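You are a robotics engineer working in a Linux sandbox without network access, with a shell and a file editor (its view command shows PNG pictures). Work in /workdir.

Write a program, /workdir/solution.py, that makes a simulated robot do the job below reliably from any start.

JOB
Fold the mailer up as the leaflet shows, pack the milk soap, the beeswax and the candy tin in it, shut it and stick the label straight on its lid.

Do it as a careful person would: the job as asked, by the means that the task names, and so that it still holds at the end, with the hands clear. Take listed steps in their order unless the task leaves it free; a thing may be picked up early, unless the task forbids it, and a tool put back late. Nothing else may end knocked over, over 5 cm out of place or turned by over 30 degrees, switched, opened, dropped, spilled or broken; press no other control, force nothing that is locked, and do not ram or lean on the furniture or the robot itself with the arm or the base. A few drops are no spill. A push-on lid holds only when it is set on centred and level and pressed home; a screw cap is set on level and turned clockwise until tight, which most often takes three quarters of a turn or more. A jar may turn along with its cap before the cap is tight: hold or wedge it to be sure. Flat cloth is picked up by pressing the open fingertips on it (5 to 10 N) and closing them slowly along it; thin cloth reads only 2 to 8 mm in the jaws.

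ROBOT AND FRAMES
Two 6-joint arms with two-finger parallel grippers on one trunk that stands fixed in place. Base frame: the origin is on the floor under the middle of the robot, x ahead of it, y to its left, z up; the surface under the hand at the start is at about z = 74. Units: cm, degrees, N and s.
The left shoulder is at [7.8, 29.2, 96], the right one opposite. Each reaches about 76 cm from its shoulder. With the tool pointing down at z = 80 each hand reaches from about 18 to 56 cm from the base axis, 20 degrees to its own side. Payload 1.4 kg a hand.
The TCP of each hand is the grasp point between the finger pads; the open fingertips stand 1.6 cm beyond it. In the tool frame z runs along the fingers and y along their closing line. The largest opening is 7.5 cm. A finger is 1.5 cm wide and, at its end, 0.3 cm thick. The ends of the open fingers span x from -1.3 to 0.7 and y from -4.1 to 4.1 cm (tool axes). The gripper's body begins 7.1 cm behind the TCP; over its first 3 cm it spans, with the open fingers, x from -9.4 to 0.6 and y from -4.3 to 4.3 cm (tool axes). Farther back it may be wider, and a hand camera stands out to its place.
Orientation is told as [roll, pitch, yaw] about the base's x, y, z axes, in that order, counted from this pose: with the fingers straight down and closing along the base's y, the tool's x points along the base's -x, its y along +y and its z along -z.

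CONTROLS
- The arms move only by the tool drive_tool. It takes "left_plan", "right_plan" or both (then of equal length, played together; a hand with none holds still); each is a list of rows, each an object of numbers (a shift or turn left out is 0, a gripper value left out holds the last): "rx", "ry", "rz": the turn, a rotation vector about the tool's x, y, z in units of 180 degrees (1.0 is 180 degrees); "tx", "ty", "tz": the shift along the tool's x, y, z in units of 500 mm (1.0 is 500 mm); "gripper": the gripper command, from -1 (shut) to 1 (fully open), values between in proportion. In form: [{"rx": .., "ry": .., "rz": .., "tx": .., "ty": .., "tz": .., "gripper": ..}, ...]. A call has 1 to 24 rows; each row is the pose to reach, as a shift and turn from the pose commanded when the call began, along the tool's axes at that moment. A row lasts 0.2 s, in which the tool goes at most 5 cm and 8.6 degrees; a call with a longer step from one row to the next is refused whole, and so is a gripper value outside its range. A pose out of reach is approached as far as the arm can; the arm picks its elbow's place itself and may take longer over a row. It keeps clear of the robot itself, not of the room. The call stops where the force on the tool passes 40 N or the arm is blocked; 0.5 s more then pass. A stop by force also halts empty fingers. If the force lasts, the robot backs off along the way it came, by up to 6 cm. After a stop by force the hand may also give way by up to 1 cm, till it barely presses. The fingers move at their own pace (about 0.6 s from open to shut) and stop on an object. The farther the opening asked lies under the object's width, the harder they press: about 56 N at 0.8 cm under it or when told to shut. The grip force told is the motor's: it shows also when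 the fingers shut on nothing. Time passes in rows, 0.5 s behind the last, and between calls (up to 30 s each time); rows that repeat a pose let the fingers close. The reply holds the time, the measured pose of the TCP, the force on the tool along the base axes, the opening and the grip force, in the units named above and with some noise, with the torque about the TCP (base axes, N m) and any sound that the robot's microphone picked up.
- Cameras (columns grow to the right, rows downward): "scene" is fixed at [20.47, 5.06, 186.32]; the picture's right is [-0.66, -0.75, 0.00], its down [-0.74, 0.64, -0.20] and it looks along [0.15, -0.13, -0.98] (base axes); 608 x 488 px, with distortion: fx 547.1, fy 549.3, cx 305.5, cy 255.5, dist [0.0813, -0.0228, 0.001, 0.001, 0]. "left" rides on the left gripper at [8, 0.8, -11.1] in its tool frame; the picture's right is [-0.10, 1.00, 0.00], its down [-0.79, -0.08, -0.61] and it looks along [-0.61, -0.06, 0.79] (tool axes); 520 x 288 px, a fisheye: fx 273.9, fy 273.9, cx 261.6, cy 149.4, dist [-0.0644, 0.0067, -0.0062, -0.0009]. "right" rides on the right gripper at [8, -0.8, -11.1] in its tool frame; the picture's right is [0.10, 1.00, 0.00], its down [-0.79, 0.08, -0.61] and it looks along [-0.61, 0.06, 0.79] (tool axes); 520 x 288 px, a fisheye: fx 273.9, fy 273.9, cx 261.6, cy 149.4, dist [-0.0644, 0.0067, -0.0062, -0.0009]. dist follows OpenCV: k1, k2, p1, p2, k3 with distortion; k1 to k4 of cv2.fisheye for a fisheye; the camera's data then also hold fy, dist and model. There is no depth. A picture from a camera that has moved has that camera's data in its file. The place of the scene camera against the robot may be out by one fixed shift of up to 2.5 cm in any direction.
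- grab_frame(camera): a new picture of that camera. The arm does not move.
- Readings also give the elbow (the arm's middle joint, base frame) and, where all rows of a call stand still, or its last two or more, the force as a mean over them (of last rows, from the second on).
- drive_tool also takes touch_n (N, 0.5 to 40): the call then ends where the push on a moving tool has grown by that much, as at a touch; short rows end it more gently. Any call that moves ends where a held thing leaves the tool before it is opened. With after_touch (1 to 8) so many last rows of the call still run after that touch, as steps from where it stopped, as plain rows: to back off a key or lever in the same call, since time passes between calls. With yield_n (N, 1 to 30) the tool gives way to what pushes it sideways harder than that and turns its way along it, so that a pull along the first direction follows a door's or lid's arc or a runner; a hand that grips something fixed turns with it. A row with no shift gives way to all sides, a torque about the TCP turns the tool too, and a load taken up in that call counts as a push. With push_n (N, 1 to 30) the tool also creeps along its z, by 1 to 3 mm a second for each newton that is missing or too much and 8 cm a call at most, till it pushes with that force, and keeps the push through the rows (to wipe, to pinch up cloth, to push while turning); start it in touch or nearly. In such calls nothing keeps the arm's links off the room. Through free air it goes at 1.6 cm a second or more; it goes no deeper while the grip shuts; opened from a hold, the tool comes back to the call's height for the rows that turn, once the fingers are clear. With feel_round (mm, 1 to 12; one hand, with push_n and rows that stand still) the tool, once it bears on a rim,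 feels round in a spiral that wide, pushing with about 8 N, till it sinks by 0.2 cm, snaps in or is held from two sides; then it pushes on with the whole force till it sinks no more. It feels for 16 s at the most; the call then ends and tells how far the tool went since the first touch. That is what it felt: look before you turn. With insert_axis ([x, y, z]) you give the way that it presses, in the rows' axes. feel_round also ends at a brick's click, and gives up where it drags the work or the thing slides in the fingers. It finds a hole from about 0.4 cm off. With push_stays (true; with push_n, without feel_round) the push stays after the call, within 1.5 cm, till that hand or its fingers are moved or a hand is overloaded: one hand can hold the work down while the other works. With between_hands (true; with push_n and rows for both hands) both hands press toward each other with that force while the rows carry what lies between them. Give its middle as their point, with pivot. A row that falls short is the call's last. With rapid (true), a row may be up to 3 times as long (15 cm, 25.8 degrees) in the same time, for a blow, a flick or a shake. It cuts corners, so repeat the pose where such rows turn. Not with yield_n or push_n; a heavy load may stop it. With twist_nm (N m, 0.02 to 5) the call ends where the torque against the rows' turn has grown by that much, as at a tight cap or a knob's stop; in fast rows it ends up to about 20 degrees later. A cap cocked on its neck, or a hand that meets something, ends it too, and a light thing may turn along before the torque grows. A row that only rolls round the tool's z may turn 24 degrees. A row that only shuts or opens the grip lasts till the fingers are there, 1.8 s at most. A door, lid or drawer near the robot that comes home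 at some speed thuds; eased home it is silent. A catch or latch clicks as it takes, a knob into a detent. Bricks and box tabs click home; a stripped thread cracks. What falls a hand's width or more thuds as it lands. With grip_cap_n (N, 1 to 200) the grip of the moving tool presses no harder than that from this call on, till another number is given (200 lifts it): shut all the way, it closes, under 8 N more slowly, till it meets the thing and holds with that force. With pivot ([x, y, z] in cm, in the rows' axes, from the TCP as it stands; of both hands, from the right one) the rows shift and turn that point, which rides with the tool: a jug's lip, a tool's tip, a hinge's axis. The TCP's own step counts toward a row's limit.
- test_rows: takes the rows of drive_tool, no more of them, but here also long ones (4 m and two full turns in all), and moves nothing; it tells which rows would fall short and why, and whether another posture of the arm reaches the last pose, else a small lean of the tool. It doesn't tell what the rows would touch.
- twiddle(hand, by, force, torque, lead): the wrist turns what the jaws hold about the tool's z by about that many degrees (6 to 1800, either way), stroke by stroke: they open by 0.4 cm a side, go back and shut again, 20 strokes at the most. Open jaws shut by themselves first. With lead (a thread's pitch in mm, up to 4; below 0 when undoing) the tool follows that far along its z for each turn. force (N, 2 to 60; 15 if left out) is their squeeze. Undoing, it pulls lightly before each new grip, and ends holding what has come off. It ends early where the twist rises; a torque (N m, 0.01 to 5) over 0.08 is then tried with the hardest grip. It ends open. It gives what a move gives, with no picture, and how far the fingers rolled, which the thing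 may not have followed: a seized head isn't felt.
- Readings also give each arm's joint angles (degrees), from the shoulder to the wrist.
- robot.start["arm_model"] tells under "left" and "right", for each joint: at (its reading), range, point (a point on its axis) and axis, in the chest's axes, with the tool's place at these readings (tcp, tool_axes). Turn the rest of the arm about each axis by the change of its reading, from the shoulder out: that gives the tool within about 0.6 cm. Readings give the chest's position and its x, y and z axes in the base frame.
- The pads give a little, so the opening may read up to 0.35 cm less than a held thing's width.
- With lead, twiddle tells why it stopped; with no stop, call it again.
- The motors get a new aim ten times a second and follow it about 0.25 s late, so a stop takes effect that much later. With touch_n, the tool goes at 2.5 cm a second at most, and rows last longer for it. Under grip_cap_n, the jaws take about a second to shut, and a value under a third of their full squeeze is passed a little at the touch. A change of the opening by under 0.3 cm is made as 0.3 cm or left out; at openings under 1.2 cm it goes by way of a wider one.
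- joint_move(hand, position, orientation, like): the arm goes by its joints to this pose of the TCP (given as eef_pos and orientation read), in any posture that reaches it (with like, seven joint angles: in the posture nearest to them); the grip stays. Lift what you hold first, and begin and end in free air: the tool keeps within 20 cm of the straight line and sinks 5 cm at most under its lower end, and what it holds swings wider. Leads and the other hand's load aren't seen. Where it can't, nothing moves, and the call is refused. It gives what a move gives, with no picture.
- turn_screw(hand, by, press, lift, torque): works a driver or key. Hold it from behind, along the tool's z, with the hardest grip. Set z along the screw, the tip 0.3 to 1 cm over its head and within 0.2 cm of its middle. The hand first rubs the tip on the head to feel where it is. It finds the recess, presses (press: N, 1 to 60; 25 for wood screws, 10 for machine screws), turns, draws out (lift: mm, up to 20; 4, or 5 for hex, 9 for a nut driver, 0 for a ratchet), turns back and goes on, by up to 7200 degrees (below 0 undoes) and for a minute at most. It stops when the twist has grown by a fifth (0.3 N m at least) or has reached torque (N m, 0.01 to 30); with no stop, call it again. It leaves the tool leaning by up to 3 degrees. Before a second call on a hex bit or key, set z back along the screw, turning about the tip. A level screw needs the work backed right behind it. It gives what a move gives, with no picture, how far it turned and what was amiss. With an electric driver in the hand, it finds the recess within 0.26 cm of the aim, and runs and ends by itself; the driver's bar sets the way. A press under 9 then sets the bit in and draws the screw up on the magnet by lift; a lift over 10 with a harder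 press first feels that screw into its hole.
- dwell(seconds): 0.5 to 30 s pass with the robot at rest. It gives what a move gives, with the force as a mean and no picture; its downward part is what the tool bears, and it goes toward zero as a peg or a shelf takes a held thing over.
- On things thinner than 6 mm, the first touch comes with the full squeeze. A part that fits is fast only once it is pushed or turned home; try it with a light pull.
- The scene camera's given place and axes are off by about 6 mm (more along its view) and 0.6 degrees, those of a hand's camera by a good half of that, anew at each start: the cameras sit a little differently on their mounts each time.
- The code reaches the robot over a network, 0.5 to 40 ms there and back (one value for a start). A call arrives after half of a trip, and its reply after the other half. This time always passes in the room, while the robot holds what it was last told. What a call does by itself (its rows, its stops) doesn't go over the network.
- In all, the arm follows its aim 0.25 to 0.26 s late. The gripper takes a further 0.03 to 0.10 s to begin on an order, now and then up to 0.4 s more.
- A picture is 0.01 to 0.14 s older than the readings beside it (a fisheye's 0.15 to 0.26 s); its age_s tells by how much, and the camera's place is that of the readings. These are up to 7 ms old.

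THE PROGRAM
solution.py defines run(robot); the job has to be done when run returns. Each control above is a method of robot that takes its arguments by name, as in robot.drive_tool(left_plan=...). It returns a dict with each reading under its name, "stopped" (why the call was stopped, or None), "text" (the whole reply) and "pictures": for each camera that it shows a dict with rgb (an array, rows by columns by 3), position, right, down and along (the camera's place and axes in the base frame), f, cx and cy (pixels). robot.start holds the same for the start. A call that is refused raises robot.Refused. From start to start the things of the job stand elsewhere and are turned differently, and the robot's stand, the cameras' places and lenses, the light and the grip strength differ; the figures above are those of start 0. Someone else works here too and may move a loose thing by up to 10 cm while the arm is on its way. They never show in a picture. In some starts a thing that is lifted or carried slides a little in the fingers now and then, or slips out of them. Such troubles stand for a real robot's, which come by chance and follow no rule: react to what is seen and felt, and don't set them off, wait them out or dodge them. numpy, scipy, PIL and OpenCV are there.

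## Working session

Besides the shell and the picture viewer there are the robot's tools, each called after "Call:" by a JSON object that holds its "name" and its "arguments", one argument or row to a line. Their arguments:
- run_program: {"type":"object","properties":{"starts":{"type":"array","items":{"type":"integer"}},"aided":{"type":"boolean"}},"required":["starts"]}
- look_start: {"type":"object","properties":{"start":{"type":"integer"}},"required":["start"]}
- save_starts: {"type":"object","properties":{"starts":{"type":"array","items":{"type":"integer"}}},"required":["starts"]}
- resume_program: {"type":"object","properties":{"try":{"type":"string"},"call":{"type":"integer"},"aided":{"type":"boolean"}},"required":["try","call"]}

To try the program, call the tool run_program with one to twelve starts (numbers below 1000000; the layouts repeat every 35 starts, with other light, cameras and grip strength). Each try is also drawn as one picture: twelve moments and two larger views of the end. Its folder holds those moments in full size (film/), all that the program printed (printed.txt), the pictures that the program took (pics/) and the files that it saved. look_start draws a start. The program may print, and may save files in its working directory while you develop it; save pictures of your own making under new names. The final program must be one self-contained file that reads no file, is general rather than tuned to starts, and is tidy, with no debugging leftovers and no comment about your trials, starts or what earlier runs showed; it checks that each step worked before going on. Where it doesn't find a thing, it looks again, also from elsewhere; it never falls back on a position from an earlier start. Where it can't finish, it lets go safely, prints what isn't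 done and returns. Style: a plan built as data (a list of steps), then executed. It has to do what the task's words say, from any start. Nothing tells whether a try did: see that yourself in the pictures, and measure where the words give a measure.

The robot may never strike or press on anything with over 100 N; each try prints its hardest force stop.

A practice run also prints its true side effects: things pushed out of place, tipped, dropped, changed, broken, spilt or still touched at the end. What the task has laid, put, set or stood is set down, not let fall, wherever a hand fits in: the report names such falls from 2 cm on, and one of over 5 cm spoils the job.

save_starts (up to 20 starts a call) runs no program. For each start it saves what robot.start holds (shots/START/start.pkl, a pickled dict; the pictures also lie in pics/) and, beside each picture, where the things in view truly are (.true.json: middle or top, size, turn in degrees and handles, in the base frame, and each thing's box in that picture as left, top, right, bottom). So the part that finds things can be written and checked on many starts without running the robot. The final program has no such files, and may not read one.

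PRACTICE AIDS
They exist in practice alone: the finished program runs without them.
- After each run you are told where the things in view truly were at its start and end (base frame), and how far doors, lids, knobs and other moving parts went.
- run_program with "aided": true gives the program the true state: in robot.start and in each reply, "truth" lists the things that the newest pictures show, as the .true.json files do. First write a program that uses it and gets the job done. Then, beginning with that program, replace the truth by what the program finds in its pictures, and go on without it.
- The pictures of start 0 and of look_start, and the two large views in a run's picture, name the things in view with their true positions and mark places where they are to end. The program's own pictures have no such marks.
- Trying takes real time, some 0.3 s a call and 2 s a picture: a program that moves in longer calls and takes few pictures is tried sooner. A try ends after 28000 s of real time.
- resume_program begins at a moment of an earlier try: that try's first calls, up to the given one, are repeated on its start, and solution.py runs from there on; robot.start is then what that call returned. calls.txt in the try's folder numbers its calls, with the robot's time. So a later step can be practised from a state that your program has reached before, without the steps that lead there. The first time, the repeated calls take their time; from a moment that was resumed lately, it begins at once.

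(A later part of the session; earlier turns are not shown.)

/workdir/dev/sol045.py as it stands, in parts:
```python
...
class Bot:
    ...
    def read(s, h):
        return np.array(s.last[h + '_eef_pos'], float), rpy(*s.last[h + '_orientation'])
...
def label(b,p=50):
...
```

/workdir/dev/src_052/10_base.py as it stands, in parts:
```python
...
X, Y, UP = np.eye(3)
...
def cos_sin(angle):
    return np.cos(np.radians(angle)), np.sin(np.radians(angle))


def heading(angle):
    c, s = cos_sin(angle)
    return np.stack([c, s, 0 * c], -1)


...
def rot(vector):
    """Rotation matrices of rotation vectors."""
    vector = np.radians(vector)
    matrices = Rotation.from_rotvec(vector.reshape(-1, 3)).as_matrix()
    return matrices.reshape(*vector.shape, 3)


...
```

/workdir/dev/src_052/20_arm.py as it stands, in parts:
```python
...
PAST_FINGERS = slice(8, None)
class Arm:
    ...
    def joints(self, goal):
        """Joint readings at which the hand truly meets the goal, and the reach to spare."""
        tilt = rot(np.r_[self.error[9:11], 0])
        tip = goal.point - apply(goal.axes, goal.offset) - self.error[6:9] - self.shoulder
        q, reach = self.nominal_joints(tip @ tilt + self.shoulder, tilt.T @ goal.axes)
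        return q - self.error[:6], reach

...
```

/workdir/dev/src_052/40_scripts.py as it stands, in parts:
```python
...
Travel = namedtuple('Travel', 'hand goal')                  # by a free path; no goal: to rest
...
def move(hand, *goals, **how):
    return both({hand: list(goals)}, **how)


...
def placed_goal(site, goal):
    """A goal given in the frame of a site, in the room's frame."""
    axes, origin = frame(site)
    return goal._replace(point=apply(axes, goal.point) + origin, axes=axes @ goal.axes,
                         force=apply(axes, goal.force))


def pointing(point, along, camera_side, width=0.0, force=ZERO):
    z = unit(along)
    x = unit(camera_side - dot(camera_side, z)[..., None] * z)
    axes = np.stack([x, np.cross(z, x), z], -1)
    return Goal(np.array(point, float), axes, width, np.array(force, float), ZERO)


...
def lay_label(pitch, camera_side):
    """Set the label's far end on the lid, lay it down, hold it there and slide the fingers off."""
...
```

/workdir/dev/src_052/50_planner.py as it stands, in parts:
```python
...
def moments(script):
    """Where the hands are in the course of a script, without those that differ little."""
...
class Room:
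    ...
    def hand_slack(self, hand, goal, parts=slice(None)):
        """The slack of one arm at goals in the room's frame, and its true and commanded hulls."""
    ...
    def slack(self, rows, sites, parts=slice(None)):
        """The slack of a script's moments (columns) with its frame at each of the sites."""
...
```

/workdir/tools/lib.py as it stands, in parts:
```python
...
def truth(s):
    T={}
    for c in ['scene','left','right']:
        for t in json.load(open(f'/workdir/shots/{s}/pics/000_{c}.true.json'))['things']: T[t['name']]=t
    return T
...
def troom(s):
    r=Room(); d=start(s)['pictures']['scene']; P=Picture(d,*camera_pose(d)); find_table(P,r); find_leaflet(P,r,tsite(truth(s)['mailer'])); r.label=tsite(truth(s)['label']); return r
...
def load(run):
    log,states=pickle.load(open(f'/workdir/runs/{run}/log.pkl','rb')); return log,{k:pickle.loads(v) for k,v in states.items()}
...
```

View /workdir/dev/v.jpg

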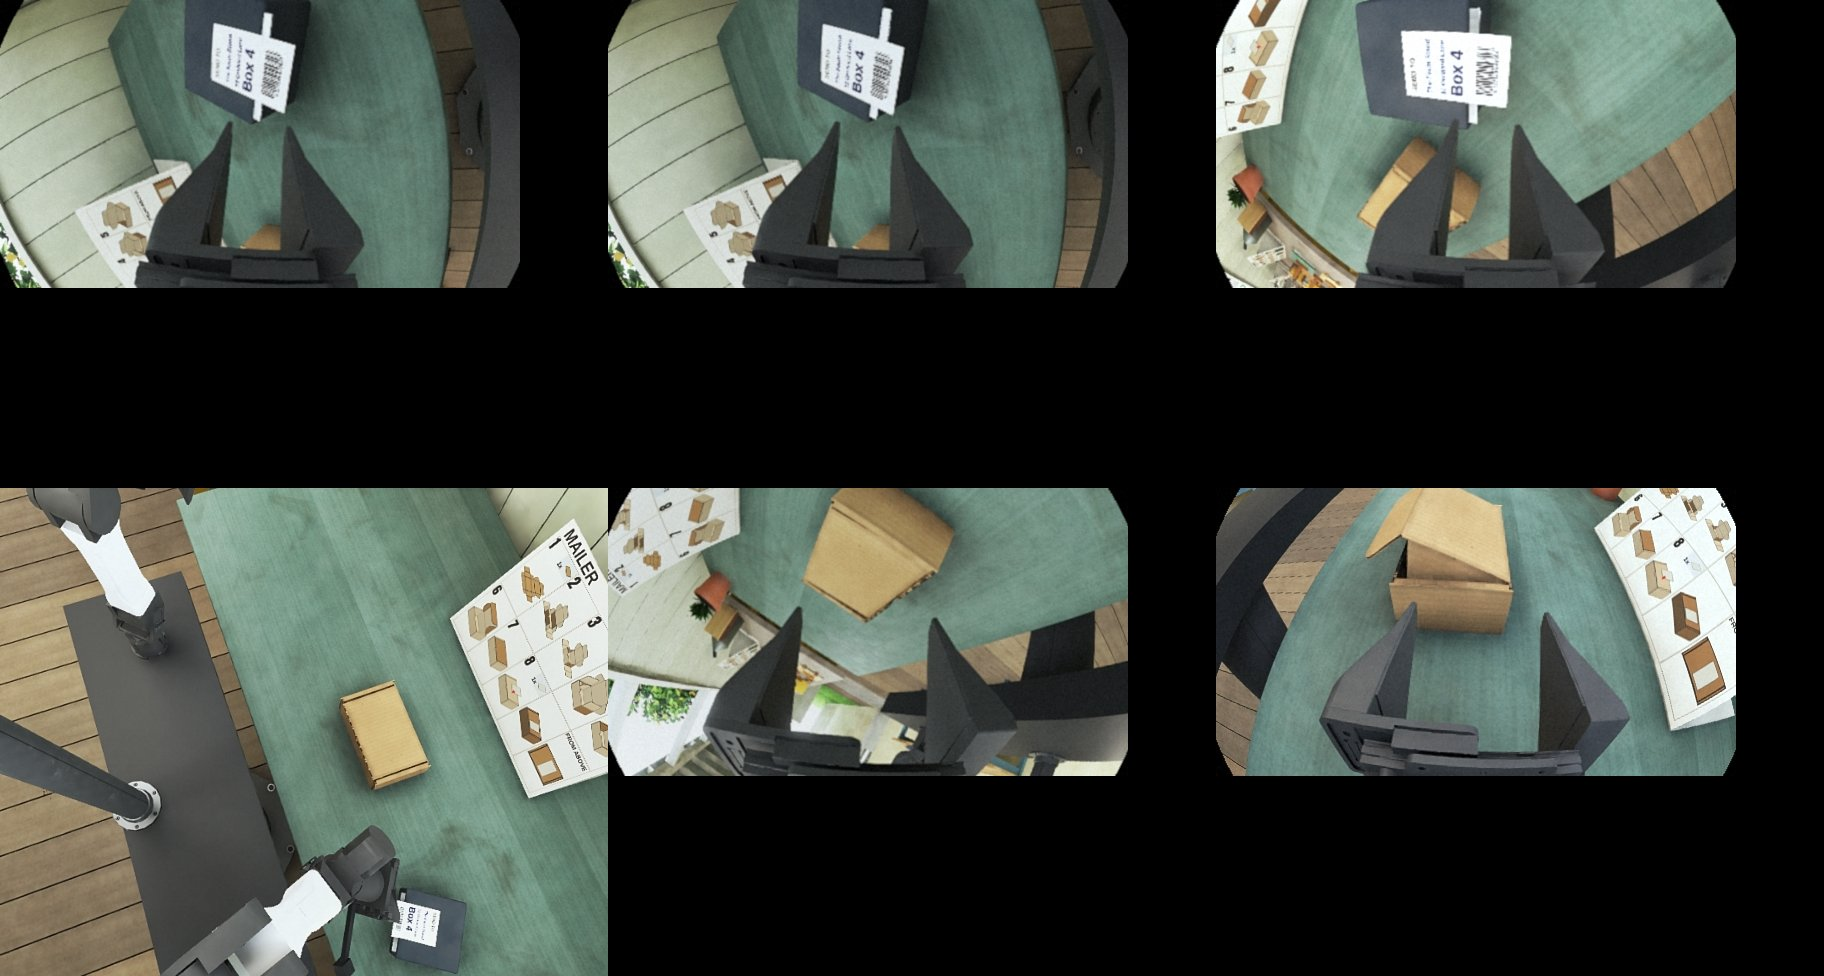

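```bash
cd /workdir; cat > /tmp/a.py <<'E'
exec(open('tools/lib.py').read())
for run in ('052_start18','052_start20'):
    log,st=load(run)
    for e in log:
        if e['kind']=='sighted' and e['name']=='label':
            T=e['things']; print(e['pic'][:2],[(k,T[k]['centre'],T[k].get('size'),T[k]['yaw'],T[k]['tilt']) for k in T if 'label' in k or 'feed' in k])
print(list(T))
for s in (18,20):
    print([ (k,v['centre'],v['size'],v['yaw']) for k,v in truth(s).items() if 'label' in k or 'feed' in k])
E
python3 /tmp/a.py; tail -20 runs/052_start18/printed.txt | cut -c1-400; sed -n 1,400p src/60_vision.py
```

```text
(5, 'scene') [('label', [34.4, -35.5, 81.5], [6.0, 9.0, 0.0], -123.0, 0), ('label feeder', [37.6, -37.6, 77.7], [12.0, 11.8, 7.5], -123.0, 0)]
(427, 'scene') [('label', [34.4, -35.5, 81.5], [6.0, 9.0, 0.0], -123.0, 0), ('label feeder', [37.6, -37.6, 77.7], [12.0, 11.8, 7.5], -123.0, 0)]
(431, 'right') [('label', [34.4, -35.5, 81.5], [6.0, 9.0, 0.0], -123.0, 0), ('label feeder', [37.6, -37.6, 77.7], [12.0, 11.8, 7.5], -123.0, 0)]
(444, 'scene') [('label', [35.2, -35.5, 81.6], [6.0, 9.0, 0.0], -123.0, 3), ('label feeder', [37.6, -37.6, 77.7], [12.0, 11.8, 7.5], -123.0, 0)]
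(448, 'right') [('label', [35.2, -35.5, 81.6], [6.0, 9.0, 0.0], -123.0, 3), ('label feeder', [37.6, -37.6, 77.7], [12.0, 11.8, 7.5], -123.0, 0)]
(461, 'scene') [('label', [35.5, -35.4, 81.5], [6.0, 9.0, 0.0], -123.0, 0), ('label feeder', [37.6, -37.6, 77.7], [12.0, 11.8, 7.5], -123.0, 0)]
(465, 'right') [('label', [35.5, -35.4, 81.5], [6.0, 9.0, 0.0], -123.0, 0), ('label feeder', [37.6, -37.6, 77.7], [12.0, 11.8, 7.5], -123.0, 0)]
(5, 'scene') [('label', [48.9, -23.0, 81.5], [6.0, 9.0, 0.0], -52.0, 0), ('label feeder', [51.9, -20.7, 77.7], [12.0, 11.8, 7.5], -52.0, 0)]
(446, 'scene') [('label', [48.9, -23.0, 81.5], [6.0, 9.0, 0.0], -52.0, 0), ('label feeder', [51.9, -20.7, 77.7], [12.0, 11.8, 7.5], -52.0, 0)]
(459, 'scene') [('label', [48.9, -23.0, 81.5], [6.0, 9.0, 0.0], -52.0, 0), ('label feeder', [51.9, -20.7, 77.7], [12.0, 11.8, 7.5], -52.0, 0)]
(463, 'right') [('label', [48.9, -23.0, 81.5], [6.0, 9.0, 0.0], -52.0, 0), ('label feeder', [51.9, -20.7, 77.7], [12.0, 11.8, 7.5], -52.0, 0)]
['mailer', 'milk soap', 'mailer inside', 'beeswax', 'candy tin', 'label', 'mailer right front ear', 'mailer right outer wall', 'mailer right wall top', 'mailer front wall', 'mailer right inner wall', 'mailer right back ear', 'mailer left front ear', 'mailer left inner wall', 'mailer left wall top', 'mailer back wall', 'label feeder', 'mailer left outer wall', 'mailer left back ear', 'mailer left lid wing', 'mailer lid', 'mailer right lid wing', 'mailer tuck flap', 'potted basil', 'leaflet']
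[('label', [34.4, -35.5, 81.5], [6.0, 9.0, 0.0], -123.0), ('label feeder', [37.6, -37.6, 77.7], [12.0, 11.8, 7.5], -123.0)]
[('label', [48.9, -23.0, 81.5], [6.0, 9.0, 0.0], -52.0)]
Trouble in "stick the label on the lid": stopped in row 3 (right hand): the force on the tool passed its limit at 40 N (the readings are from after the stop); the commanded pose is now the measured one
 916 #433 TROUBLE stopped in row 3 (right hand): the force on the tool passed its limit at 40 N (the readings are from after the stop); the commanded pose is now the measured one | M[44.1 -1.   0. ] t0 back 91 front 89 Lbe 90 Lfe 90 Li 86 Lo 90 Lt 93 Lw 89 lid 91 Rbe 90 Rfe 90 Ri 91 Ro 90 Rt 88 Rw 89 tuck 88
Trouble in "stick the label on the lid": stopped in row 2 (right hand): the force on the tool passed its limit at 40 N (the readings are from after the stop); the commanded pose is now the measured one
 949 #450 TROUBLE stopped in row 2 (right hand): the force on the tool passed its limit at 40 N (the readings are from after the stop); the commanded pose is now the measured one | M[44.1 -1.   0. ] t0 back 91 front 89 Lbe 90 Lfe 90 Li 86 Lo 90 Lt 93 Lw 89 lid 91 Rbe 90 Rfe 90 Ri 91 Ro 90 Rt 88 Rw 89 tuck 88
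The mailer is folded, packed, shut and labelled.
1055 #496 END M[44.1 -1.   0. ] t0 back 91 front 89 Lbe 90 Lfe 90 Li 86 Lo 90 Lt 93 Lw 89 lid 92 Rbe 90 Rfe 90 Ri 91 Ro 90 Rt 88 Rw 89 tuck 88 milk soap inM [ 0.4 -4.5  1.3] yaw 2 tilt 0 beeswax inM [-0.3  5.3  1.1] yaw -5 tilt 0 candy tin inM [0.2 0.3 1.2] yaw 66 tilt 0 label inM [-0.3 -0.1  6.6] yaw 1 tilt 2
# ---------------------------------------------------------------- seeing

CELL = 0.5
GRID = np.stack(np.meshgrid(np.arange(10, 100, CELL), np.arange(-80, 80, CELL), [TABLE],
                            indexing='ij'), -1)[:, :, 0]
Shape = namedtuple('Shape', 'points tangents normals')
RIMS = [trace_outline(panel.outline, 0.8) for panel in PANELS.values()]
RIM_POINTS, RIM_TANGENTS, RIM_CORNERS = map(np.concatenate, zip(*RIMS))
RIM_PANEL = np.repeat(np.arange(len(RIMS)), [len(rim[0]) for rim in RIMS])
RIM_SPLITS = np.flatnonzero(np.diff(RIM_PANEL)) + 1


def ramp(value, zero, one):
    return np.clip((value - zero) / (one - zero), 0, 1)


def mailer_shape(site, angles):
    placed, (turn, origin) = fold_panels(angles), frame(site)
    axes, shifts = map(np.array, zip(*[placed[name] for name in PANELS]))
    axes, shifts = (turn @ axes)[RIM_PANEL], (shifts @ turn.T + origin)[RIM_PANEL]
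    return Shape(apply(axes, RIM_POINTS) + shifts, apply(axes, RIM_TANGENTS), axes[..., 2])


def camera_pose(data):
    axes = np.stack([data['right'], data['down'], data['along']], -1)
    return np.array(data['position'], float), Rotation.from_matrix(axes).as_matrix()


class Picture:
    """A picture with its camera's pose. Colours are log ratios against the table's green, so
    that the light and the camera's cast drop out: `red` and `blue` to green, and `light`."""

    def __init__(self, data, position, axes):
        self.lens, self.position, self.axes = data, position, axes
        rgb = cv2.GaussianBlur(data['rgb'].astype(np.float32), (0, 0), 0.8) + 4
        red, green, blue = np.moveaxis(np.log(rgb), -1, 0)
        tones = np.stack([red - green, blue - green, green], -1)
        table = self.table_tone(tones)
        self.red, self.blue, self.light = np.moveaxis(tones - table, -1, 0)
        self.warmth = rgb[..., 0] - np.exp(table[0] - table[1] + 0.28) * rgb[..., 2]
        lit, grey = ramp(self.light, -1.3, -0.9), ramp(self.red + self.blue, 0.12, 0.2)
        brown = self.red - self.blue
        self.green = lit * (1 - grey) * ramp(self.red, 0.16, 0.1) * ramp(self.blue, -0.26, -0.18)
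        self.white = grey * ramp(self.light, 0.08, 0.2) * ramp(self.blue, -0.13, -0.07)
        self.card = lit * ramp(brown, 0.28, 0.38) * ramp(self.blue, -0.04, -0.1)
        self.evidence = self.card - self.green - 0.3 * self.white

    def table_tone(self, tones):
        seen = self.sample(tones, GRID[30:130:3, 60:-60:3], np.nan).reshape(-1, 3)
        seen = seen[(seen[:, 0] < 0) & (seen[:, 2] > 3.2)]
        if len(seen) < 20:
            raise Trouble('the table is not in view')
        tone = np.median(seen[seen[:, 0] <= np.percentile(seen[:, 0], 60)], 0)
        for _ in range(4):
            near = norm((seen - tone) / [0.08, 0.08, 0.5])
            tone = np.median(seen[near <= max(1.2, near.min())], 0)
        return tone

    def project(self, points):
        x, y, z = np.moveaxis((points - self.position) @ self.axes, -1, 0)
        lens, k = self.lens, self.lens['dist']
        if lens['model'] == 'fisheye':
            radius = np.hypot(x, y) + 1e-9
            angle = np.arctan2(radius, z)
            scale = angle / radius * np.polyval([*k[3::-1], 1], np.minimum(angle, 1.25) ** 2)
            u, v = x * scale, y * scale
        else:
            x, y = x / z, y / z
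            r2 = np.minimum(x * x + y * y, 1)
            scale = np.polyval([k[4], k[1], k[0], 1], r2) + 2 * (k[2] * y + k[3] * x)
            u, v = x * scale + k[3] * r2, y * scale + k[2] * r2
        return np.stack([lens['f'] * u + lens['cx'], lens['fy'] * v + lens['cy']], -1)

    @staticmethod
    def at_pixels(image, pixels, outside=0.0):
        return cv2.remap(image.astype(np.float32, copy=False), pixels.astype(np.float32), None,
                         cv2.INTER_LINEAR, borderValue=[outside] * 4)

    def sample(self, image, points, outside=0.0):
        return self.at_pixels(image, self.project(points), outside)

    def margin(self, points):
        """How many pixels inside the picture's border the points lie."""
        pixels = self.project(points)
        return np.minimum(pixels, self.red.shape[::-1] - pixels).min(-1)

    def mask(self, polygons):
        mask = np.zeros(self.red.shape, np.uint8)
        for pixels in polygons:
            cv2.fillPoly(mask, [np.round(pixels * 16).astype(np.int32)], 1, shift=4)
        return mask

    def keep_to_table(self, room):
        """The floor has the colour of card, so what lies beyond the table's rim says nothing."""
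        rim = trace_outline([(room.near + 0.5, room.right), (110, room.right), (110, room.left),
                             (room.near + 0.5, room.left)], 3.0)[0] + TABLE * UP
        self.evidence *= self.mask([self.project(rim)])

    def silhouette(self, shape):
        return self.mask(np.split(self.project(shape.points), RIM_SPLITS))

    def overlap(self, shape):
        return float(np.sum(self.evidence, where=self.silhouette(shape) > 0))

    def edges(self, shape, reach):
        """Pair the shape's outline with the card's edges found within so many pixels of it:
        rim indices, shifts onto the card's face, the edges' pixels and their normals."""
        pixels, mask = self.project(shape.points), self.silhouette(shape)
        normals = unit(self.project(shape.points + 0.1 * shape.tangents) - pixels) @ [[0, 1], [-1, 0]]
        behind, before = self.at_pixels(mask, pixels[:, None] + [[-3], [3]] * normals[:, None]).T
        index = np.flatnonzero((abs(behind - before) > 0.8) & ~RIM_CORNERS)
        if not len(index):
            return index, np.zeros((0, 3)), np.zeros((0, 2)), np.zeros((0, 2))
        normals = normals[index] * np.sign(behind - before)[index, None]
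        lift = shape.normals[index] * CARD / 2
        moved = self.project(shape.points[index] + lift) - pixels[index]
        outward = np.sign(dot(moved, normals))[:, None]
        pixels, offsets = pixels[index] + outward * moved, np.arange(-reach - 3, reach + 3.1, 0.5)
        lines = pixels[:, None] + offsets[:, None] * normals[:, None]
        warmth, evidence = self.at_pixels(self.warmth, lines), self.at_pixels(self.evidence, lines)
        drop = warmth[:, 3:-7] - warmth[:, 7:-3]
        a, b, c, offsets = drop[:, :-2], drop[:, 1:-1], drop[:, 2:], offsets[6:-6]
        peak = (b > 6) & (b > a) & (b >= c) & (evidence[:, :-12] > 0.5) & (evidence[:, 12:] < -0.2)
        best = np.arange(len(b)), np.argmax(b * peak * (1 - 0.3 * abs(offsets) / reach), 1)
        a, b, c, good = a[best], b[best], c[best], peak[best]
        found = offsets[best[1]] + 0.25 * (a - c) / np.minimum(a - 2 * b + c, -1e-6)
        return (index[good], (outward * lift)[good], (pixels + found[:, None] * normals)[good],
                normals[good])


def align(pictures, shape_of, prior, reaches, start=None):
    """Fit the parameters of a shape to the edges in the pictures. Gives them, their information
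    and how many points of the outline lie on an edge."""
    x = np.zeros(len(prior)) if start is None else start
    for reach in reaches:
        pairs = [picture.edges(shape_of(x), reach) for picture in pictures]

        def misses(x):
            points = shape_of(x).points
            return np.concatenate([dot(picture.project(points[index] + lift) - pixels, normals)
                                   for picture, (index, lift, pixels, normals)
                                   in zip(pictures, pairs)])

        x, information = fit(misses, prior, max(0.7, reach / 4), x, 2)
    return x, information, int(np.sum(abs(misses(x)) < 1.2))


def locate_mailer(pictures, site, angles, free=()):
    """The mailer's site, the angles of the `free` creases, and the share of its silhouette that
    the pictures gainsay. The search starts from what is expected."""
    def state(x):
        return site + x[:3], {**angles, **{name: angles.get(name, 0) + change
                                           for name, change in zip(free, x[3:])}}

    def score(x):
        shape = mailer_shape(*state(x))
        return sum(picture.overlap(shape) for picture in pictures) - abs(x[3:]).sum()

    x = climb(score, np.zeros(3 + len(free)), [2, 2, 4] + len(free) * [0], 3)[0]
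    for k, name in 2 * list(enumerate(free, 3)):
        trials = np.tile(x, (10, 1))
        trials[1:, k] = np.arange(0, 121, 15) - angles.get(name, 0)
        x = max(trials, key=score)
    x = climb(score, x, [1, 1, 2] + len(free) * [8], 3)[0]
    settled = x.copy()
    x = settled + align(pictures, lambda change: mailer_shape(*state(settled + change)),
                        [0.5, 0.5, 1.5] + len(free) * [2.0], (4, 3, 2))[0]
    shape = mailer_shape(*state(x))
    inside = np.concatenate([picture.evidence[cv2.erode(picture.silhouette(shape), None) > 0]
                             for picture in pictures])
    return *state(x), (np.sum(inside < -0.5) + 50) / (np.sum(abs(inside) > 0.5) + 50)


def search_mailer(picture, site, angles):
    """The likeliest site of a mailer that has been pushed or turned a good way."""
    if not angles:
        return find_blank(picture)[0]
    changes = product(range(-12, 13, 4), range(-12, 13, 4), range(-40, 41, 20))
    return site + max(changes, key=lambda change: picture.overlap(mailer_shape(site + change, angles)))


def resect(picture, site, prior):
    """The shift and turn, about the site, that take the flat blank to where the picture shows
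    it; their information; and the number of edge points that agree."""
    flat, centre = mailer_shape(site, FLAT), frame(site)[1]

    def shape_of(x):
        turn = rot(x[3:])
        return Shape((flat.points - centre) @ turn.T + centre + x[:3], flat.tangents @ turn.T,
                     flat.normals @ turn.T)

    x = climb(lambda x: picture.overlap(shape_of(x)), np.zeros(6), [2, 2, 1, 0, 0, 4], 3)[0]
    return align([picture], shape_of, prior, (12, 8, 5, 3, 3), x)


def seat_scene_camera(picture, site):
    """The blank's site, and the pose of the fixed camera set right by the blank's known size.
    What this camera then shows is the room's frame; the arms are calibrated to it."""
    x, _, agreeing = resect(picture, site, [5, 5, 2.5, 0.4, 0.4, 10])
    site = site + x[[0, 1, 5]]
    centre, back = frame(site)[1], rot(np.r_[x[3:5], 0]).T
    return site, (back @ (picture.position - centre - x[2] * UP) + centre, back @ picture.axes), agreeing


def best_placement(evidence, outlines, bearings, margin=0.0):
    """The site at which outlines cover the most evidence, given on the grid, and its mean there
    less that in a margin round them."""
    size = int((max(norm(np.array(outline)).max() for outline in outlines) + margin) / CELL) + 2
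    best = -np.inf, None
    for angle in bearings:
        inside = np.zeros((2 * size + 1,) * 2, np.float32)
        for outline in outlines:
            cells = np.array(outline) @ rot(angle * UP)[:2, :2].T / CELL + size
            cv2.fillPoly(inside, [np.round(cells[:, ::-1] * 16).astype(np.int32)], 1, shift=4)
        around = cv2.dilate(inside, None, iterations=int(margin / CELL)) - inside
        stencil = inside / inside.sum() - around / max(around.sum(), 1)
        scores = cv2.filter2D(evidence, -1, stencil, borderType=cv2.BORDER_CONSTANT)
        cell = np.unravel_index(scores.argmax(), scores.shape)
        best = max(best, (scores[cell], (*GRID[cell][:2], angle)), key=lambda pair: pair[0])
    return np.array(best[1]), best[0]


def find_blank(picture):
    outlines = [panel.outline for panel in PANELS.values()]
    return best_placement(picture.sample(picture.evidence, GRID), outlines, range(-180, 180, 5))


def find_table(picture, room):
    green = ndimage.binary_opening(picture.sample(picture.green, GRID) > 0.5, np.ones((3, 3)))
    rows, columns = (np.flatnonzero(green.sum(axis) * CELL > 8) for axis in (1, 0))
    if not (len(rows) and len(columns)):
        raise Trouble('the table is not in view')
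    room.near, (room.right, room.left) = GRID[rows[0], 0, 0], GRID[0, columns[[0, -1]], 1]


def find_leaflet(picture, room, blank):
    """The leaflet is the largest pale patch at the back of the table; fit a line to its foot."""
    covered = cv2.dilate(picture.silhouette(mailer_shape(blank, FLAT)), None, iterations=4)
    pale = picture.sample((1 - picture.green) * (picture.light > 0) * (1 - covered), GRID) > 0.5
    pale &= (abs(GRID[..., 0] - room.near - 49) < 11) & (abs(GRID[..., 1]) < 45)
    patches, count = ndimage.label(ndimage.binary_opening(pale, np.ones((2, 5))))
    if count:
        patch = patches == 1 + np.bincount(patches.ravel())[1:].argmax()
        x, y = np.where(patch, GRID[..., 0], np.inf).min(0), GRID[0, :, 1]
        x, y = x[x < x.min() + 8] - CELL / 2, y[x < x.min() + 8]
        line = fit(lambda k: np.median(x) + k[0] + k[1] * (y - y.mean()) - x, [5, 1], 0.4)[0]
        room.leaflet = np.array([np.median(x) + line[0], y.mean(), line[1]])


def footprint(length, width):
    """The outline of a thing that is round where length and width are the same."""
    if length == width:
        return heading(np.arange(0, 360, 20.0))[:, :2] * length / 2
    return np.array([(1, 1), (1, -1), (-1, -1), (-1, 1)]) * [length / 2, width / 2]


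def fit_face(picture, evidence, outline, heights, site):
    """Refine the site of a thing so that its outline at these heights takes in the most evidence."""
    rim = trace_outline(outline, 1.5)[0]
    points = np.concatenate([rim + height * UP for height in heights])

    def score(site):
        hull = cv2.convexHull(picture.project(at_site(site, points)).astype(np.float32))
        return np.sum(evidence, where=picture.mask([hull[:, 0]]) > 0)

    return climb(score, site, [0.8, 0.8, 8], 5)[0]


def item_colour(picture, name, table_light=-np.inf):
    red, blue = picture.red, picture.blue
    if name == 'candy tin':
        return ramp(red + blue, 0.42, 0.52) * ramp(red, 0.28, 0.38) * ramp(picture.light, -1.8, -1.4)
    if name == 'beeswax':
        return ramp(blue, -0.36, -0.46) * ramp(red + blue, 0, -0.1)
    return picture.green * ramp(picture.light - table_light, 0.12, 0.25)


def find_item(picture, name, where):
    """The site of an item within the cells `where` of the grid, or None. The soap is a paler
    green than the table round it; the others have their own colour round a white print."""
    item = ITEMS[name]
    top, outline = GRID + item.height * UP, footprint(item.length, item.width)
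    light = picture.sample(picture.light * picture.green, top)
    background = cv2.medianBlur(np.uint8(np.clip(128 + 100 * light, 0, 255)), 35) / 100 - 1.28
    colour = picture.sample(item_colour(picture, name), top)
    printed = (1 - picture.green) * (1 - picture.card) * ramp(picture.light, -0.8, -0.5)
    if name == 'milk soap':
        colour *= ramp(light - background, 0.12, 0.25)
    else:
        framed = cv2.dilate(colour, np.ones((11, 11), np.uint8)) * picture.sample(printed, top)
        colour = np.maximum(colour, 0.7 * framed)
    bearings = [0] if item.length == item.width else range(-90, 90, 10)
    site, score = best_placement(colour * where, [outline], bearings, 1.0)
    if score < 0.35:
        return None
    cell = np.unravel_index(norm(GRID[..., :2] - site[:2]).argmin(), where.shape)
    own = item_colour(picture, name, background[cell])
    evidence = 2 * own - np.maximum(own, picture.green + picture.card)
    if name == 'milk soap':
        return fit_face(picture, evidence, outline, [item.height], site)
    return fit_face(picture, evidence + 0.3 * printed, outline, [0.3, item.height], site)


def shows_in_box(picture, name, site):
    floor = np.array(list(product(np.arange(-5, 5.1, CELL), np.arange(-8, 8.1, CELL), [1.8])))
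    return picture.sample(item_colour(picture, name), at_site(site, floor)[None]).sum() * CELL ** 2 > 3


def find_label(picture, where):
    """The site of the label on its dark feeder, its x pointing from the free end to the feeder."""
    top, outline = GRID + FEEDER_SIZE[2] * UP, footprint(*LABEL_SIZE)
    white = cv2.morphologyEx(picture.sample(picture.white, top), cv2.MORPH_CLOSE, np.ones((4, 4)))
    dark = picture.sample(ramp(picture.light, -0.3, -0.6), top)
    beside_dark = cv2.blur(dark, (25, 25)) > 0.12
    site, score = best_placement(white * (where & beside_dark), [outline], range(-90, 90, 10), 1.5)
    if score < 0.45:
        return None
    evidence = 2 * ramp(picture.light, -0.1, 0.3) * (1 - picture.green) - 1
    site = fit_face(picture, evidence, outline, [FEEDER_SIZE[2]], site)
    ends = at_site(site, np.array([[(k * 7, y, FEEDER_SIZE[2]) for y in range(-4, 5)]
                                   for k in (1, -1)]))
    ahead, behind = picture.sample(picture.light, ends).mean(1)
    return site if ahead < behind else site + [0, 0, 180]


# A hand camera's sight of the flat blank: the joint readings, the blank's place and turn in the
# camera's axes, its middle in the room, and the weights of a miss.
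Sight = namedtuple('Sight', 'q place turn centre weights')
ERROR_SPREAD = [1.5, 2, 2, 4, 2, 4, 1.5, 1.5, 1, 1, 1] + 3 * [0.5] + 3 * [0.4]


def sight_of_blank(data, pose, q, room):
    picture = Picture(data, *pose)
    picture.keep_to_table(room)
    x, information, agreeing = resect(picture, room.site, 3 * [3] + 3 * [6])
    if agreeing < 50:
        return None
    centre = frame(room.site)[1]
    spread = np.linalg.inv(information) + np.diag(3 * [0.1 ** 2] + 3 * [0.2 ** 2])
    return Sight(q, (centre + x[:3] - picture.position) @ picture.axes, picture.axes.T @ rot(x[3:]),
                 centre, np.linalg.inv(np.linalg.cholesky(spread)))


def calibrate(arm, sights):
    """Set the arm's error from its sights; gives how many of them bear it out."""
    q, place, turn, centre, weights = map(np.array, zip(*sights))

    def misses(error):
        position, axes = arm.camera(q, error)
        return apply(weights, np.c_[position + apply(axes, place) - centre,
                                    turn_between(np.eye(3), axes @ turn)])

    for scale in (np.inf, 6, 2.5):
        arm.error = fit(lambda error: misses(error).ravel(), ERROR_SPREAD, scale, arm.error, 3)[0]
    return int(np.sum(norm(misses(arm.error)) < 5))
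```

```bash
cd /workdir; cat > /tmp/a.py <<'E'
exec(open('tools/lib.py').read())
def lg(x,z,pitch,side,yaw,width=0.0,back=0.0):
    c,s=cos_sin(pitch); along=c*heading(yaw)-s*UP
    return pointing(np.array([x,-1.8*np.sin(np.radians(yaw)),z])-back*along,along,side*heading(yaw+90),width)
def peel(pitch,side,yaw,pull):
    def grip(x=0.,z=0.,width=0.,back=0.): return lg(x-3.1,7.5+z,pitch,side,yaw,width,back)
    return [Travel('right',grip(0,1,3,4)),move('right',grip(0,0,3,3),grip(width=3)),move('right',grip()),move('right',grip(-.5,.5),grip(-1.5,1),grip(-1.5-.3*pull,2.5),grip(-1.5-pull,5),grip(-1.5-pull,9))]
pitches=range(0,75,6)
for s in range(35):
    r=troom(s); out=[]
    for yaw in (0,-25,25,-50,50,-75,75):
        best='--'
        for p in pitches:
            ok=[side for side in (-1,1) if r.slack(moments(peel(p,side,yaw,1)),r.label,PAST_FINGERS).min()>0.3]
            if ok: best='%d%s'%(p,''.join('-+'[k>0] for k in ok)); break
        out.append('%5s'%best)
    print('%2d'%s,r.label.round(),*out)
E
time python3 /tmp/a.py
```

```text
 0 [ 40. -45. -24.]  36-+   18-   30+    6-   30+   24-   54+
 1 [ 39. -42.  -2.]   30+  42-+   24+   18-   48+    6-   54+
 2 [ 59. -28.  -4.]  18-+    6-   12+    0-    0+    --   24+
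 3 [ 43. -34. -13.]   36-   12-   24+    6-    6+   30-   18+
 4 [ 42. -41.   3.]   24+  36-+   12+   18-   42+    6-   54+
 5 [ 47. -27.   3.]   24-   18-   18+    6-    6+   24-   24+
 6 [ 44. -33.  -1.]   30+   18-   18+    6-    6+   18-   30+
 7 [ 57. -38.  -2.]  18-+   12-    6+    6-    6+   18-    --
 8 [ 56. -36.  11.]   12+  18-+    6+    6-   18+    6-    --
 9 [ 55. -42. -35.]   12-    0-  18-+   30-   12+    --    0+
10 [ 46. -26.  -6.]   24-   12-   24+   12-   12+   42-   12+
11 [ 32. -34.  -1.]   54+   42-   36+   24-   30+   24-   30+
12 [ 69. -28.  -1.]   6-+    0-    0+   0-+   0-+    --    --
13 [ 49. -20. -13.]   12-    6-  24-+   30-   18+    --    6+
14 [ 34. -43.  18.]   30+   36+   48+  48-+   60+   24-   66+
15 [ 30. -33.   0.]   54+   48-   48+   30-   30+   24-   30+
16 [ 63. -23. -21.]    6-   0-+  12-+    --    6+    --    0+
17 [ 37. -37.  31.]   30+   30+   24+  48-+   48+   24-   66+
18 [ 34. -36. -33.]   30-   24-  54-+   24-   36+   48-   30+
19 [ 47. -38.  12.]   18+   24-    6+   18-   24+    6-   66+
20 [ 49. -23.  38.]   12+  24-+    6+   18-   36+    6-    --
21 [ 62. -30. -32.]    6-   0-+   12-    --   12+    --    0+
22 [ 38. -33.  24.]   24+   42+   24+   30-   30+   18-   54+
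23 [ 56. -35.  30.]    6+  18-+    6+  18-+    --    6-    --
24 [ 68. -50.  27.]    --    0+    --   6-+    --    0-    --
25 [ 48. -45.  26.]    6+   18+   60+  24-+   72+   12-    --
26 [ 51. -34.   7.]   18+   18-    6+    6-    6+    6-   60+
27 [ 44. -36.  34.]    6+   18+   18+  36-+   54+   18-   72+
28 [ 56. -31.  16.]   12+  18-+    6+    6-   18+    6-    --
29 [ 65. -43. -19.]    6-    0-    6+   0-+    0+    --    --
30 [ 67. -46.   2.]   6-+   6-+   0-+    0-    --   0-+    --
31 [ 56. -51.  24.]   72+   12+    --  18-+    --    6-    --
32 [ 45. -38.   6.]   24+   24-    6+   12-   18+    6-   54+
33 [ 46. -30. -13.]   24-   12-   24+   12-   12+   42-   12+
34 [ 59. -19. -15.]    6-    0-  18-+    --   12+    --    0+
real	0m10.082s
user	0m9.558s
sys	0m0.295s
```

```bash
cd /workdir; cat > /tmp/a.py <<'E'
exec(open('tools/lib.py').read())
def lg(x,z,pitch,side,yaw,width=0.0,back=0.0):
    T=rot(pitch*Y); along=T@heading(yaw)
    return pointing(np.array([x,-1.8*np.sin(np.radians(yaw)),z])-back*along,along,side*T@heading(yaw+90),width)
def peel(pitch,side,yaw,pull):
    def grip(x=0.,z=0.,width=0.,back=0.): return lg(x-3.1,7.5+z,pitch,side,yaw,width,back)
    return [Travel('right',grip(0,1,3,4)),move('right',grip(0,0,3,3),grip(width=3)),move('right',grip()),move('right',grip(-.5,.5),grip(-1.5,1),grip(-1.5-.3*pull,2.5),grip(-1.5-pull,5),grip(-1.5-pull,9))]
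pitches=range(0,75,6)
for s in (0,1,3,4,5,6,11,14,15,17,18,20,22,24,25,31,34):
    r=troom(s); out=[]
    for yaw in (0,-20,20,-40,40,-60,60):
        for side in (-1,1):
            ok=[p for p in pitches if r.slack(moments(peel(p,side,yaw,1)),r.label,PAST_FINGERS).min()>0.3]
            out.append('%5s'%('%d-%d'%(ok[0],ok[-1]) if ok else '.'))
        out.append('|')
    print('%2d'%s,r.label.round(),*out)
r=troom(18)
for site in ([44,0,0],[43,6,2],[47,-1,-3],[41,2,0]):
    out=[]
    for yaw in (0,-20,20,-40,40,-60,60):
        for side in (-1,1):
            label_grip=lambda x,z,pitch,cs,width=0.: lg(x,z,pitch,cs,yaw,width)
            ok=[p for p in pitches if r.slack(moments(lay_label(p,side)),np.array(site,float)).min()>0.2]
            out.append('%5s'%('%d-%d'%(ok[0],ok[-1]) if ok else '.'))
        out.append('|')
    print('lay',site,'   ',*out)
E
time python3 /tmp/a.py
```

```text
 0 [ 40. -45. -24.] 36-72 36-72 | 24-72 36-72 | 36-72 30-72 | 12-72     . |     . 36-54 | 18-72     . |     .     . |
 1 [ 39. -42.  -2.] 42-72 30-72 | 42-72 42-72 |     . 24-72 | 24-72 48-72 |     .     . | 12-72     . |     .     . |
 3 [ 43. -34. -13.] 36-72 42-72 | 18-72 30-72 | 42-72 24-72 |  6-72     . | 30-72 18-72 | 30-66     . |     . 12-72 |
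 4 [ 42. -41.   3.] 36-72 24-72 | 42-72 36-72 |     . 12-72 | 30-72 42-72 |     .     . | 18-72 24-72 |     .     . |
 5 [ 47. -27.   3.] 24-72 30-72 | 18-72 24-72 | 30-72 24-72 |  6-72     . | 18-72 12-72 | 18-72     . |     . 12-72 |
 6 [ 44. -33.  -1.] 36-72 30-72 | 24-72 36-72 | 30-72 18-72 | 12-72 24-72 |     .  6-72 | 12-72     . |     . 24-72 |
11 [ 32. -34.  -1.] 60-72 54-72 | 48-72 60-72 | 72-72 42-72 | 42-72     . |     . 42-72 | 24-72     . |     . 30-72 |
14 [ 34. -43.  18.]     . 30-72 |     . 42-72 |     . 66-72 | 72-72 60-72 |     .     . | 66-72 72-72 |     .     . |
15 [ 30. -33.   0.] 60-72 54-72 | 54-72 60-72 |     . 54-72 | 48-72     . |     . 48-72 | 24-72     . |     . 30-72 |
17 [ 37. -37.  31.]     . 30-72 |     . 36-72 |     . 24-72 | 72-72 60-72 |     .     . | 72-72 72-72 |     .     . |
18 [ 34. -36. -33.] 30-72 60-72 | 24-72     . | 54-72 60-72 | 18-72     . | 60-72 60-72 |     .     . |     .     . |
20 [ 49. -23.  38.] 18-24 12-72 | 30-72 24-72 |     .  6-72 | 30-72 30-72 |     . 30-48 | 24-72 30-72 |     .     . |
22 [ 38. -33.  24.]     . 24-72 | 54-72 42-72 |     . 24-72 | 48-72 54-72 |     . 30-72 | 30-72 54-72 |     .     . |
24 [ 68. -50.  27.]     .     . |  6-24  0-66 |     .     . |  6-36  6-72 |     .     . |  0-36  6-72 |     .     . |
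25 [ 48. -45.  26.]     .  6-72 |     . 18-72 |     .     . | 36-36 30-72 |     .     . | 42-42 42-72 |     .     . |
31 [ 56. -51.  24.]     . 72-72 | 12-24  6-72 |     .     . | 24-36 18-72 |     .     . | 30-36 30-72 |     .     . |
34 [ 59. -19. -15.]  6-72 12-48 |  0-60  6-12 | 18-72 18-72 |     .     . | 18-72 18-72 |     .     . | 18-72  6-72 |
lay [44, 0, 0]     24-66     . | 12-54     . | 24-72 24-30 |     .     . | 24-72 30-54 |     .     . | 36-72 36-54 |
lay [43, 6, 2]     24-66     . | 18-42     . | 24-72 24-24 |     .     . | 24-72 24-42 |     .     . | 30-72 30-42 |
lay [47, -1, -3]     12-54     . |  6-48     . | 18-72 18-30 |     .     . | 24-72 30-54 |     .     . | 30-72 30-54 |
lay [41, 2, 0]     30-72     . | 24-54     . | 24-72 24-24 |     .     . | 24-72 30-42 |     .     . | 36-72 36-48 |
real	0m19.379s
user	0m18.602s
sys	0m0.175s
```

```bash
cd /workdir; cat > /tmp/b.py <<'E'
exec(open('/tmp/a.py').read().split('pitches=')[0])
r=troom(18); a=r.arms['right']
for site in ([44,0,0],[44,-2,6],[40,-10,10]):
  for yaw in (0,10,20):
    for p in (10,20,30,40):
        g=placed_goal(np.array(site,float),lg(-2.9,7.6,p,1,yaw)); print(site,yaw,p,a.joints(g)[0].round(), r.hand_slack('right',g)[0].round(1))
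r=troom(14)
for side in (1,-1):
  for yaw in (-20,0,10,20):
    for p in (20,30,40):
        g=placed_goal(r.label,lg(-3.1,7.5,p,side,yaw)); print('14',side,yaw,p,a.joints(g)[0].round(), r.hand_slack('right',g,PAST_FINGERS)[0].round(1))
E
python3 /tmp/b.py
```

```text
[44, 0, 0] 0 10 [ 56.  52. 140. -84. 145. 105.] -1.8
[44, 0, 0] 0 20 [ 55.  40. 140. -57. 140. 116.] 0.3
[44, 0, 0] 0 30 [ 53.  31. 137. -34. 134. 124.] -2.2
[44, 0, 0] 0 40 [ 50.  27. 131. -15. 126. 128.] -3.6
[44, 0, 0] 10 10 [ 51.  54. 144. -95. 130. 100.] -2.8
[44, 0, 0] 10 20 [ 50.  42. 145. -73. 126. 109.] 1.8
[44, 0, 0] 10 30 [ 48.  32. 143. -50. 121. 116.] 0.5
[44, 0, 0] 10 40 [ 45.  26. 139. -30. 114. 120.] -1.1
[44, 0, 0] 20 10 [  44.   57.  146. -102.  113.   98.] -5.2
[44, 0, 0] 20 20 [ 43.  45. 148. -83. 111. 104.] 0.7
[44, 0, 0] 20 30 [ 41.  35. 147. -62. 106. 110.] 2.3
[44, 0, 0] 20 40 [ 39.  28. 143. -43. 101. 115.] 0.8
[44, -2, 6] 0 10 [ 50.  54. 146. -96. 134. 100.] -3.0
[44, -2, 6] 0 20 [ 49.  40. 147. -71. 130. 108.] 2.3
[44, -2, 6] 0 30 [ 47.  30. 144. -46. 125. 114.] 1.1
[44, -2, 6] 0 40 [ 45.  23. 139. -25. 119. 118.] -0.2
[44, -2, 6] 10 10 [  44.   56.  149. -104.  117.   97.] -5.6
[44, -2, 6] 10 20 [ 43.  43. 151. -82. 114. 103.] 1.4
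[44, -2, 6] 10 30 [ 41.  31. 149. -58. 110. 108.] 3.1
[44, -2, 6] 10 40 [ 39.  24. 144. -36. 105. 111.] 1.9
[44, -2, 6] 20 10 [  36.   58.  149. -107.   99.   95.] -6.8
[44, -2, 6] 20 20 [ 35.  45. 151. -88.  98. 100.] -0.3
[44, -2, 6] 20 30 [ 34.  34. 150. -66.  95. 104.] 4.1
[44, -2, 6] 20 40 [ 33.  27. 146. -45.  91. 107.] 3.4
[40, -10, 10] 0 10 [  40.   66.  163. -128.  120.   96.] -13.7
[40, -10, 10] 0 20 [  39.   46.  167. -100.  117.  101.] -4.5
[40, -10, 10] 0 30 [ 37.  25. 166. -68. 113. 104.] 2.6
[40, -10, 10] 0 40 [ 35.  12. 160. -39. 109. 107.] 3.4
[40, -10, 10] 10 10 [  29.   69.  164. -132.   99.   93.] -15.1
[40, -10, 10] 10 20 [  28.   50.  168. -108.   97.   96.] -7.0
[40, -10, 10] 10 30 [ 27.  29. 167. -77.  95.  99.] 2.2
[40, -10, 10] 10 40 [ 26.  15. 162. -48.  92. 100.] 3.9
[40, -10, 10] 20 10 [  19.   68.  162. -130.   78.   92.] -14.5
[40, -10, 10] 20 20 [  18.   51.  166. -108.   78.   93.] -7.0
[40, -10, 10] 20 30 [ 18.  33. 166. -80.  77.  94.] 2.4
[40, -10, 10] 20 40 [ 17.  20. 161. -52.  76.  95.] 3.8
14 1 -20 20 [-64.  38. 169. -82.  34.  53.] -2.0
14 1 -20 30 [-60.  19. 168. -54.  43.  45.] 0.3
14 1 -20 40 [-55.   6. 165. -33.  54.  41.] 1.2
14 1 0 20 [-66.  31. 144. -12.  21.  18.] -2.2
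14 1 0 30 [-63.  23. 143.  -3.  31.  18.] -0.4
14 1 0 40 [-59.  18. 142.   5.  42.  20.] 1.6
14 1 10 20 [-64.  38. 127.  23.  20.  -5.] -2.2
14 1 10 30 [-62.  32. 129.  23.  30.   3.] 0.2
14 1 10 40 [-59.  27. 128.  25.  39.   9.] 2.4
14 1 20 20 [-63.  48. 110.  53.  22. -26.] -1.9
14 1 20 30 [-61.  41. 113.  46.  30. -12.] -0.0
14 1 20 40 [-58.  37. 114.  44.  39.  -2.] 0.5
14 -1 -20 20 [ -44.   83.  179. -148.   51. -113.] -20.3
14 -1 -20 30 [ -40.   54.  184. -115.   60. -119.] -9.3
14 -1 -20 40 [ -34.   15.  182.  -67.   69. -123.] -2.7
14 -1 0 20 [ -62.   26.  167.  -38.   22. -154.] -12.2
14 -1 0 30 [ -58.   13.  166.  -21.   33. -153.] -12.1
14 -1 0 40 [ -52.    3.  163.   -8.   44. -151.] -11.3
14 -1 10 20 [-65.  28. 149.  14.  20. 172.] -18.4
14 -1 10 30 [ -61.   18.  151.   13.   30. -176.] -19.7
14 -1 10 40 [ -56.   10.  150.   17.   39. -168.] -16.9
14 -1 20 20 [-66.  38. 132.  48.  24. 147.] -9.9
14 -1 20 30 [-63.  28. 135.  41.  31. 164.] -15.6
14 -1 20 40 [-59.  21. 136.  39.  39. 177.] -19.9
```

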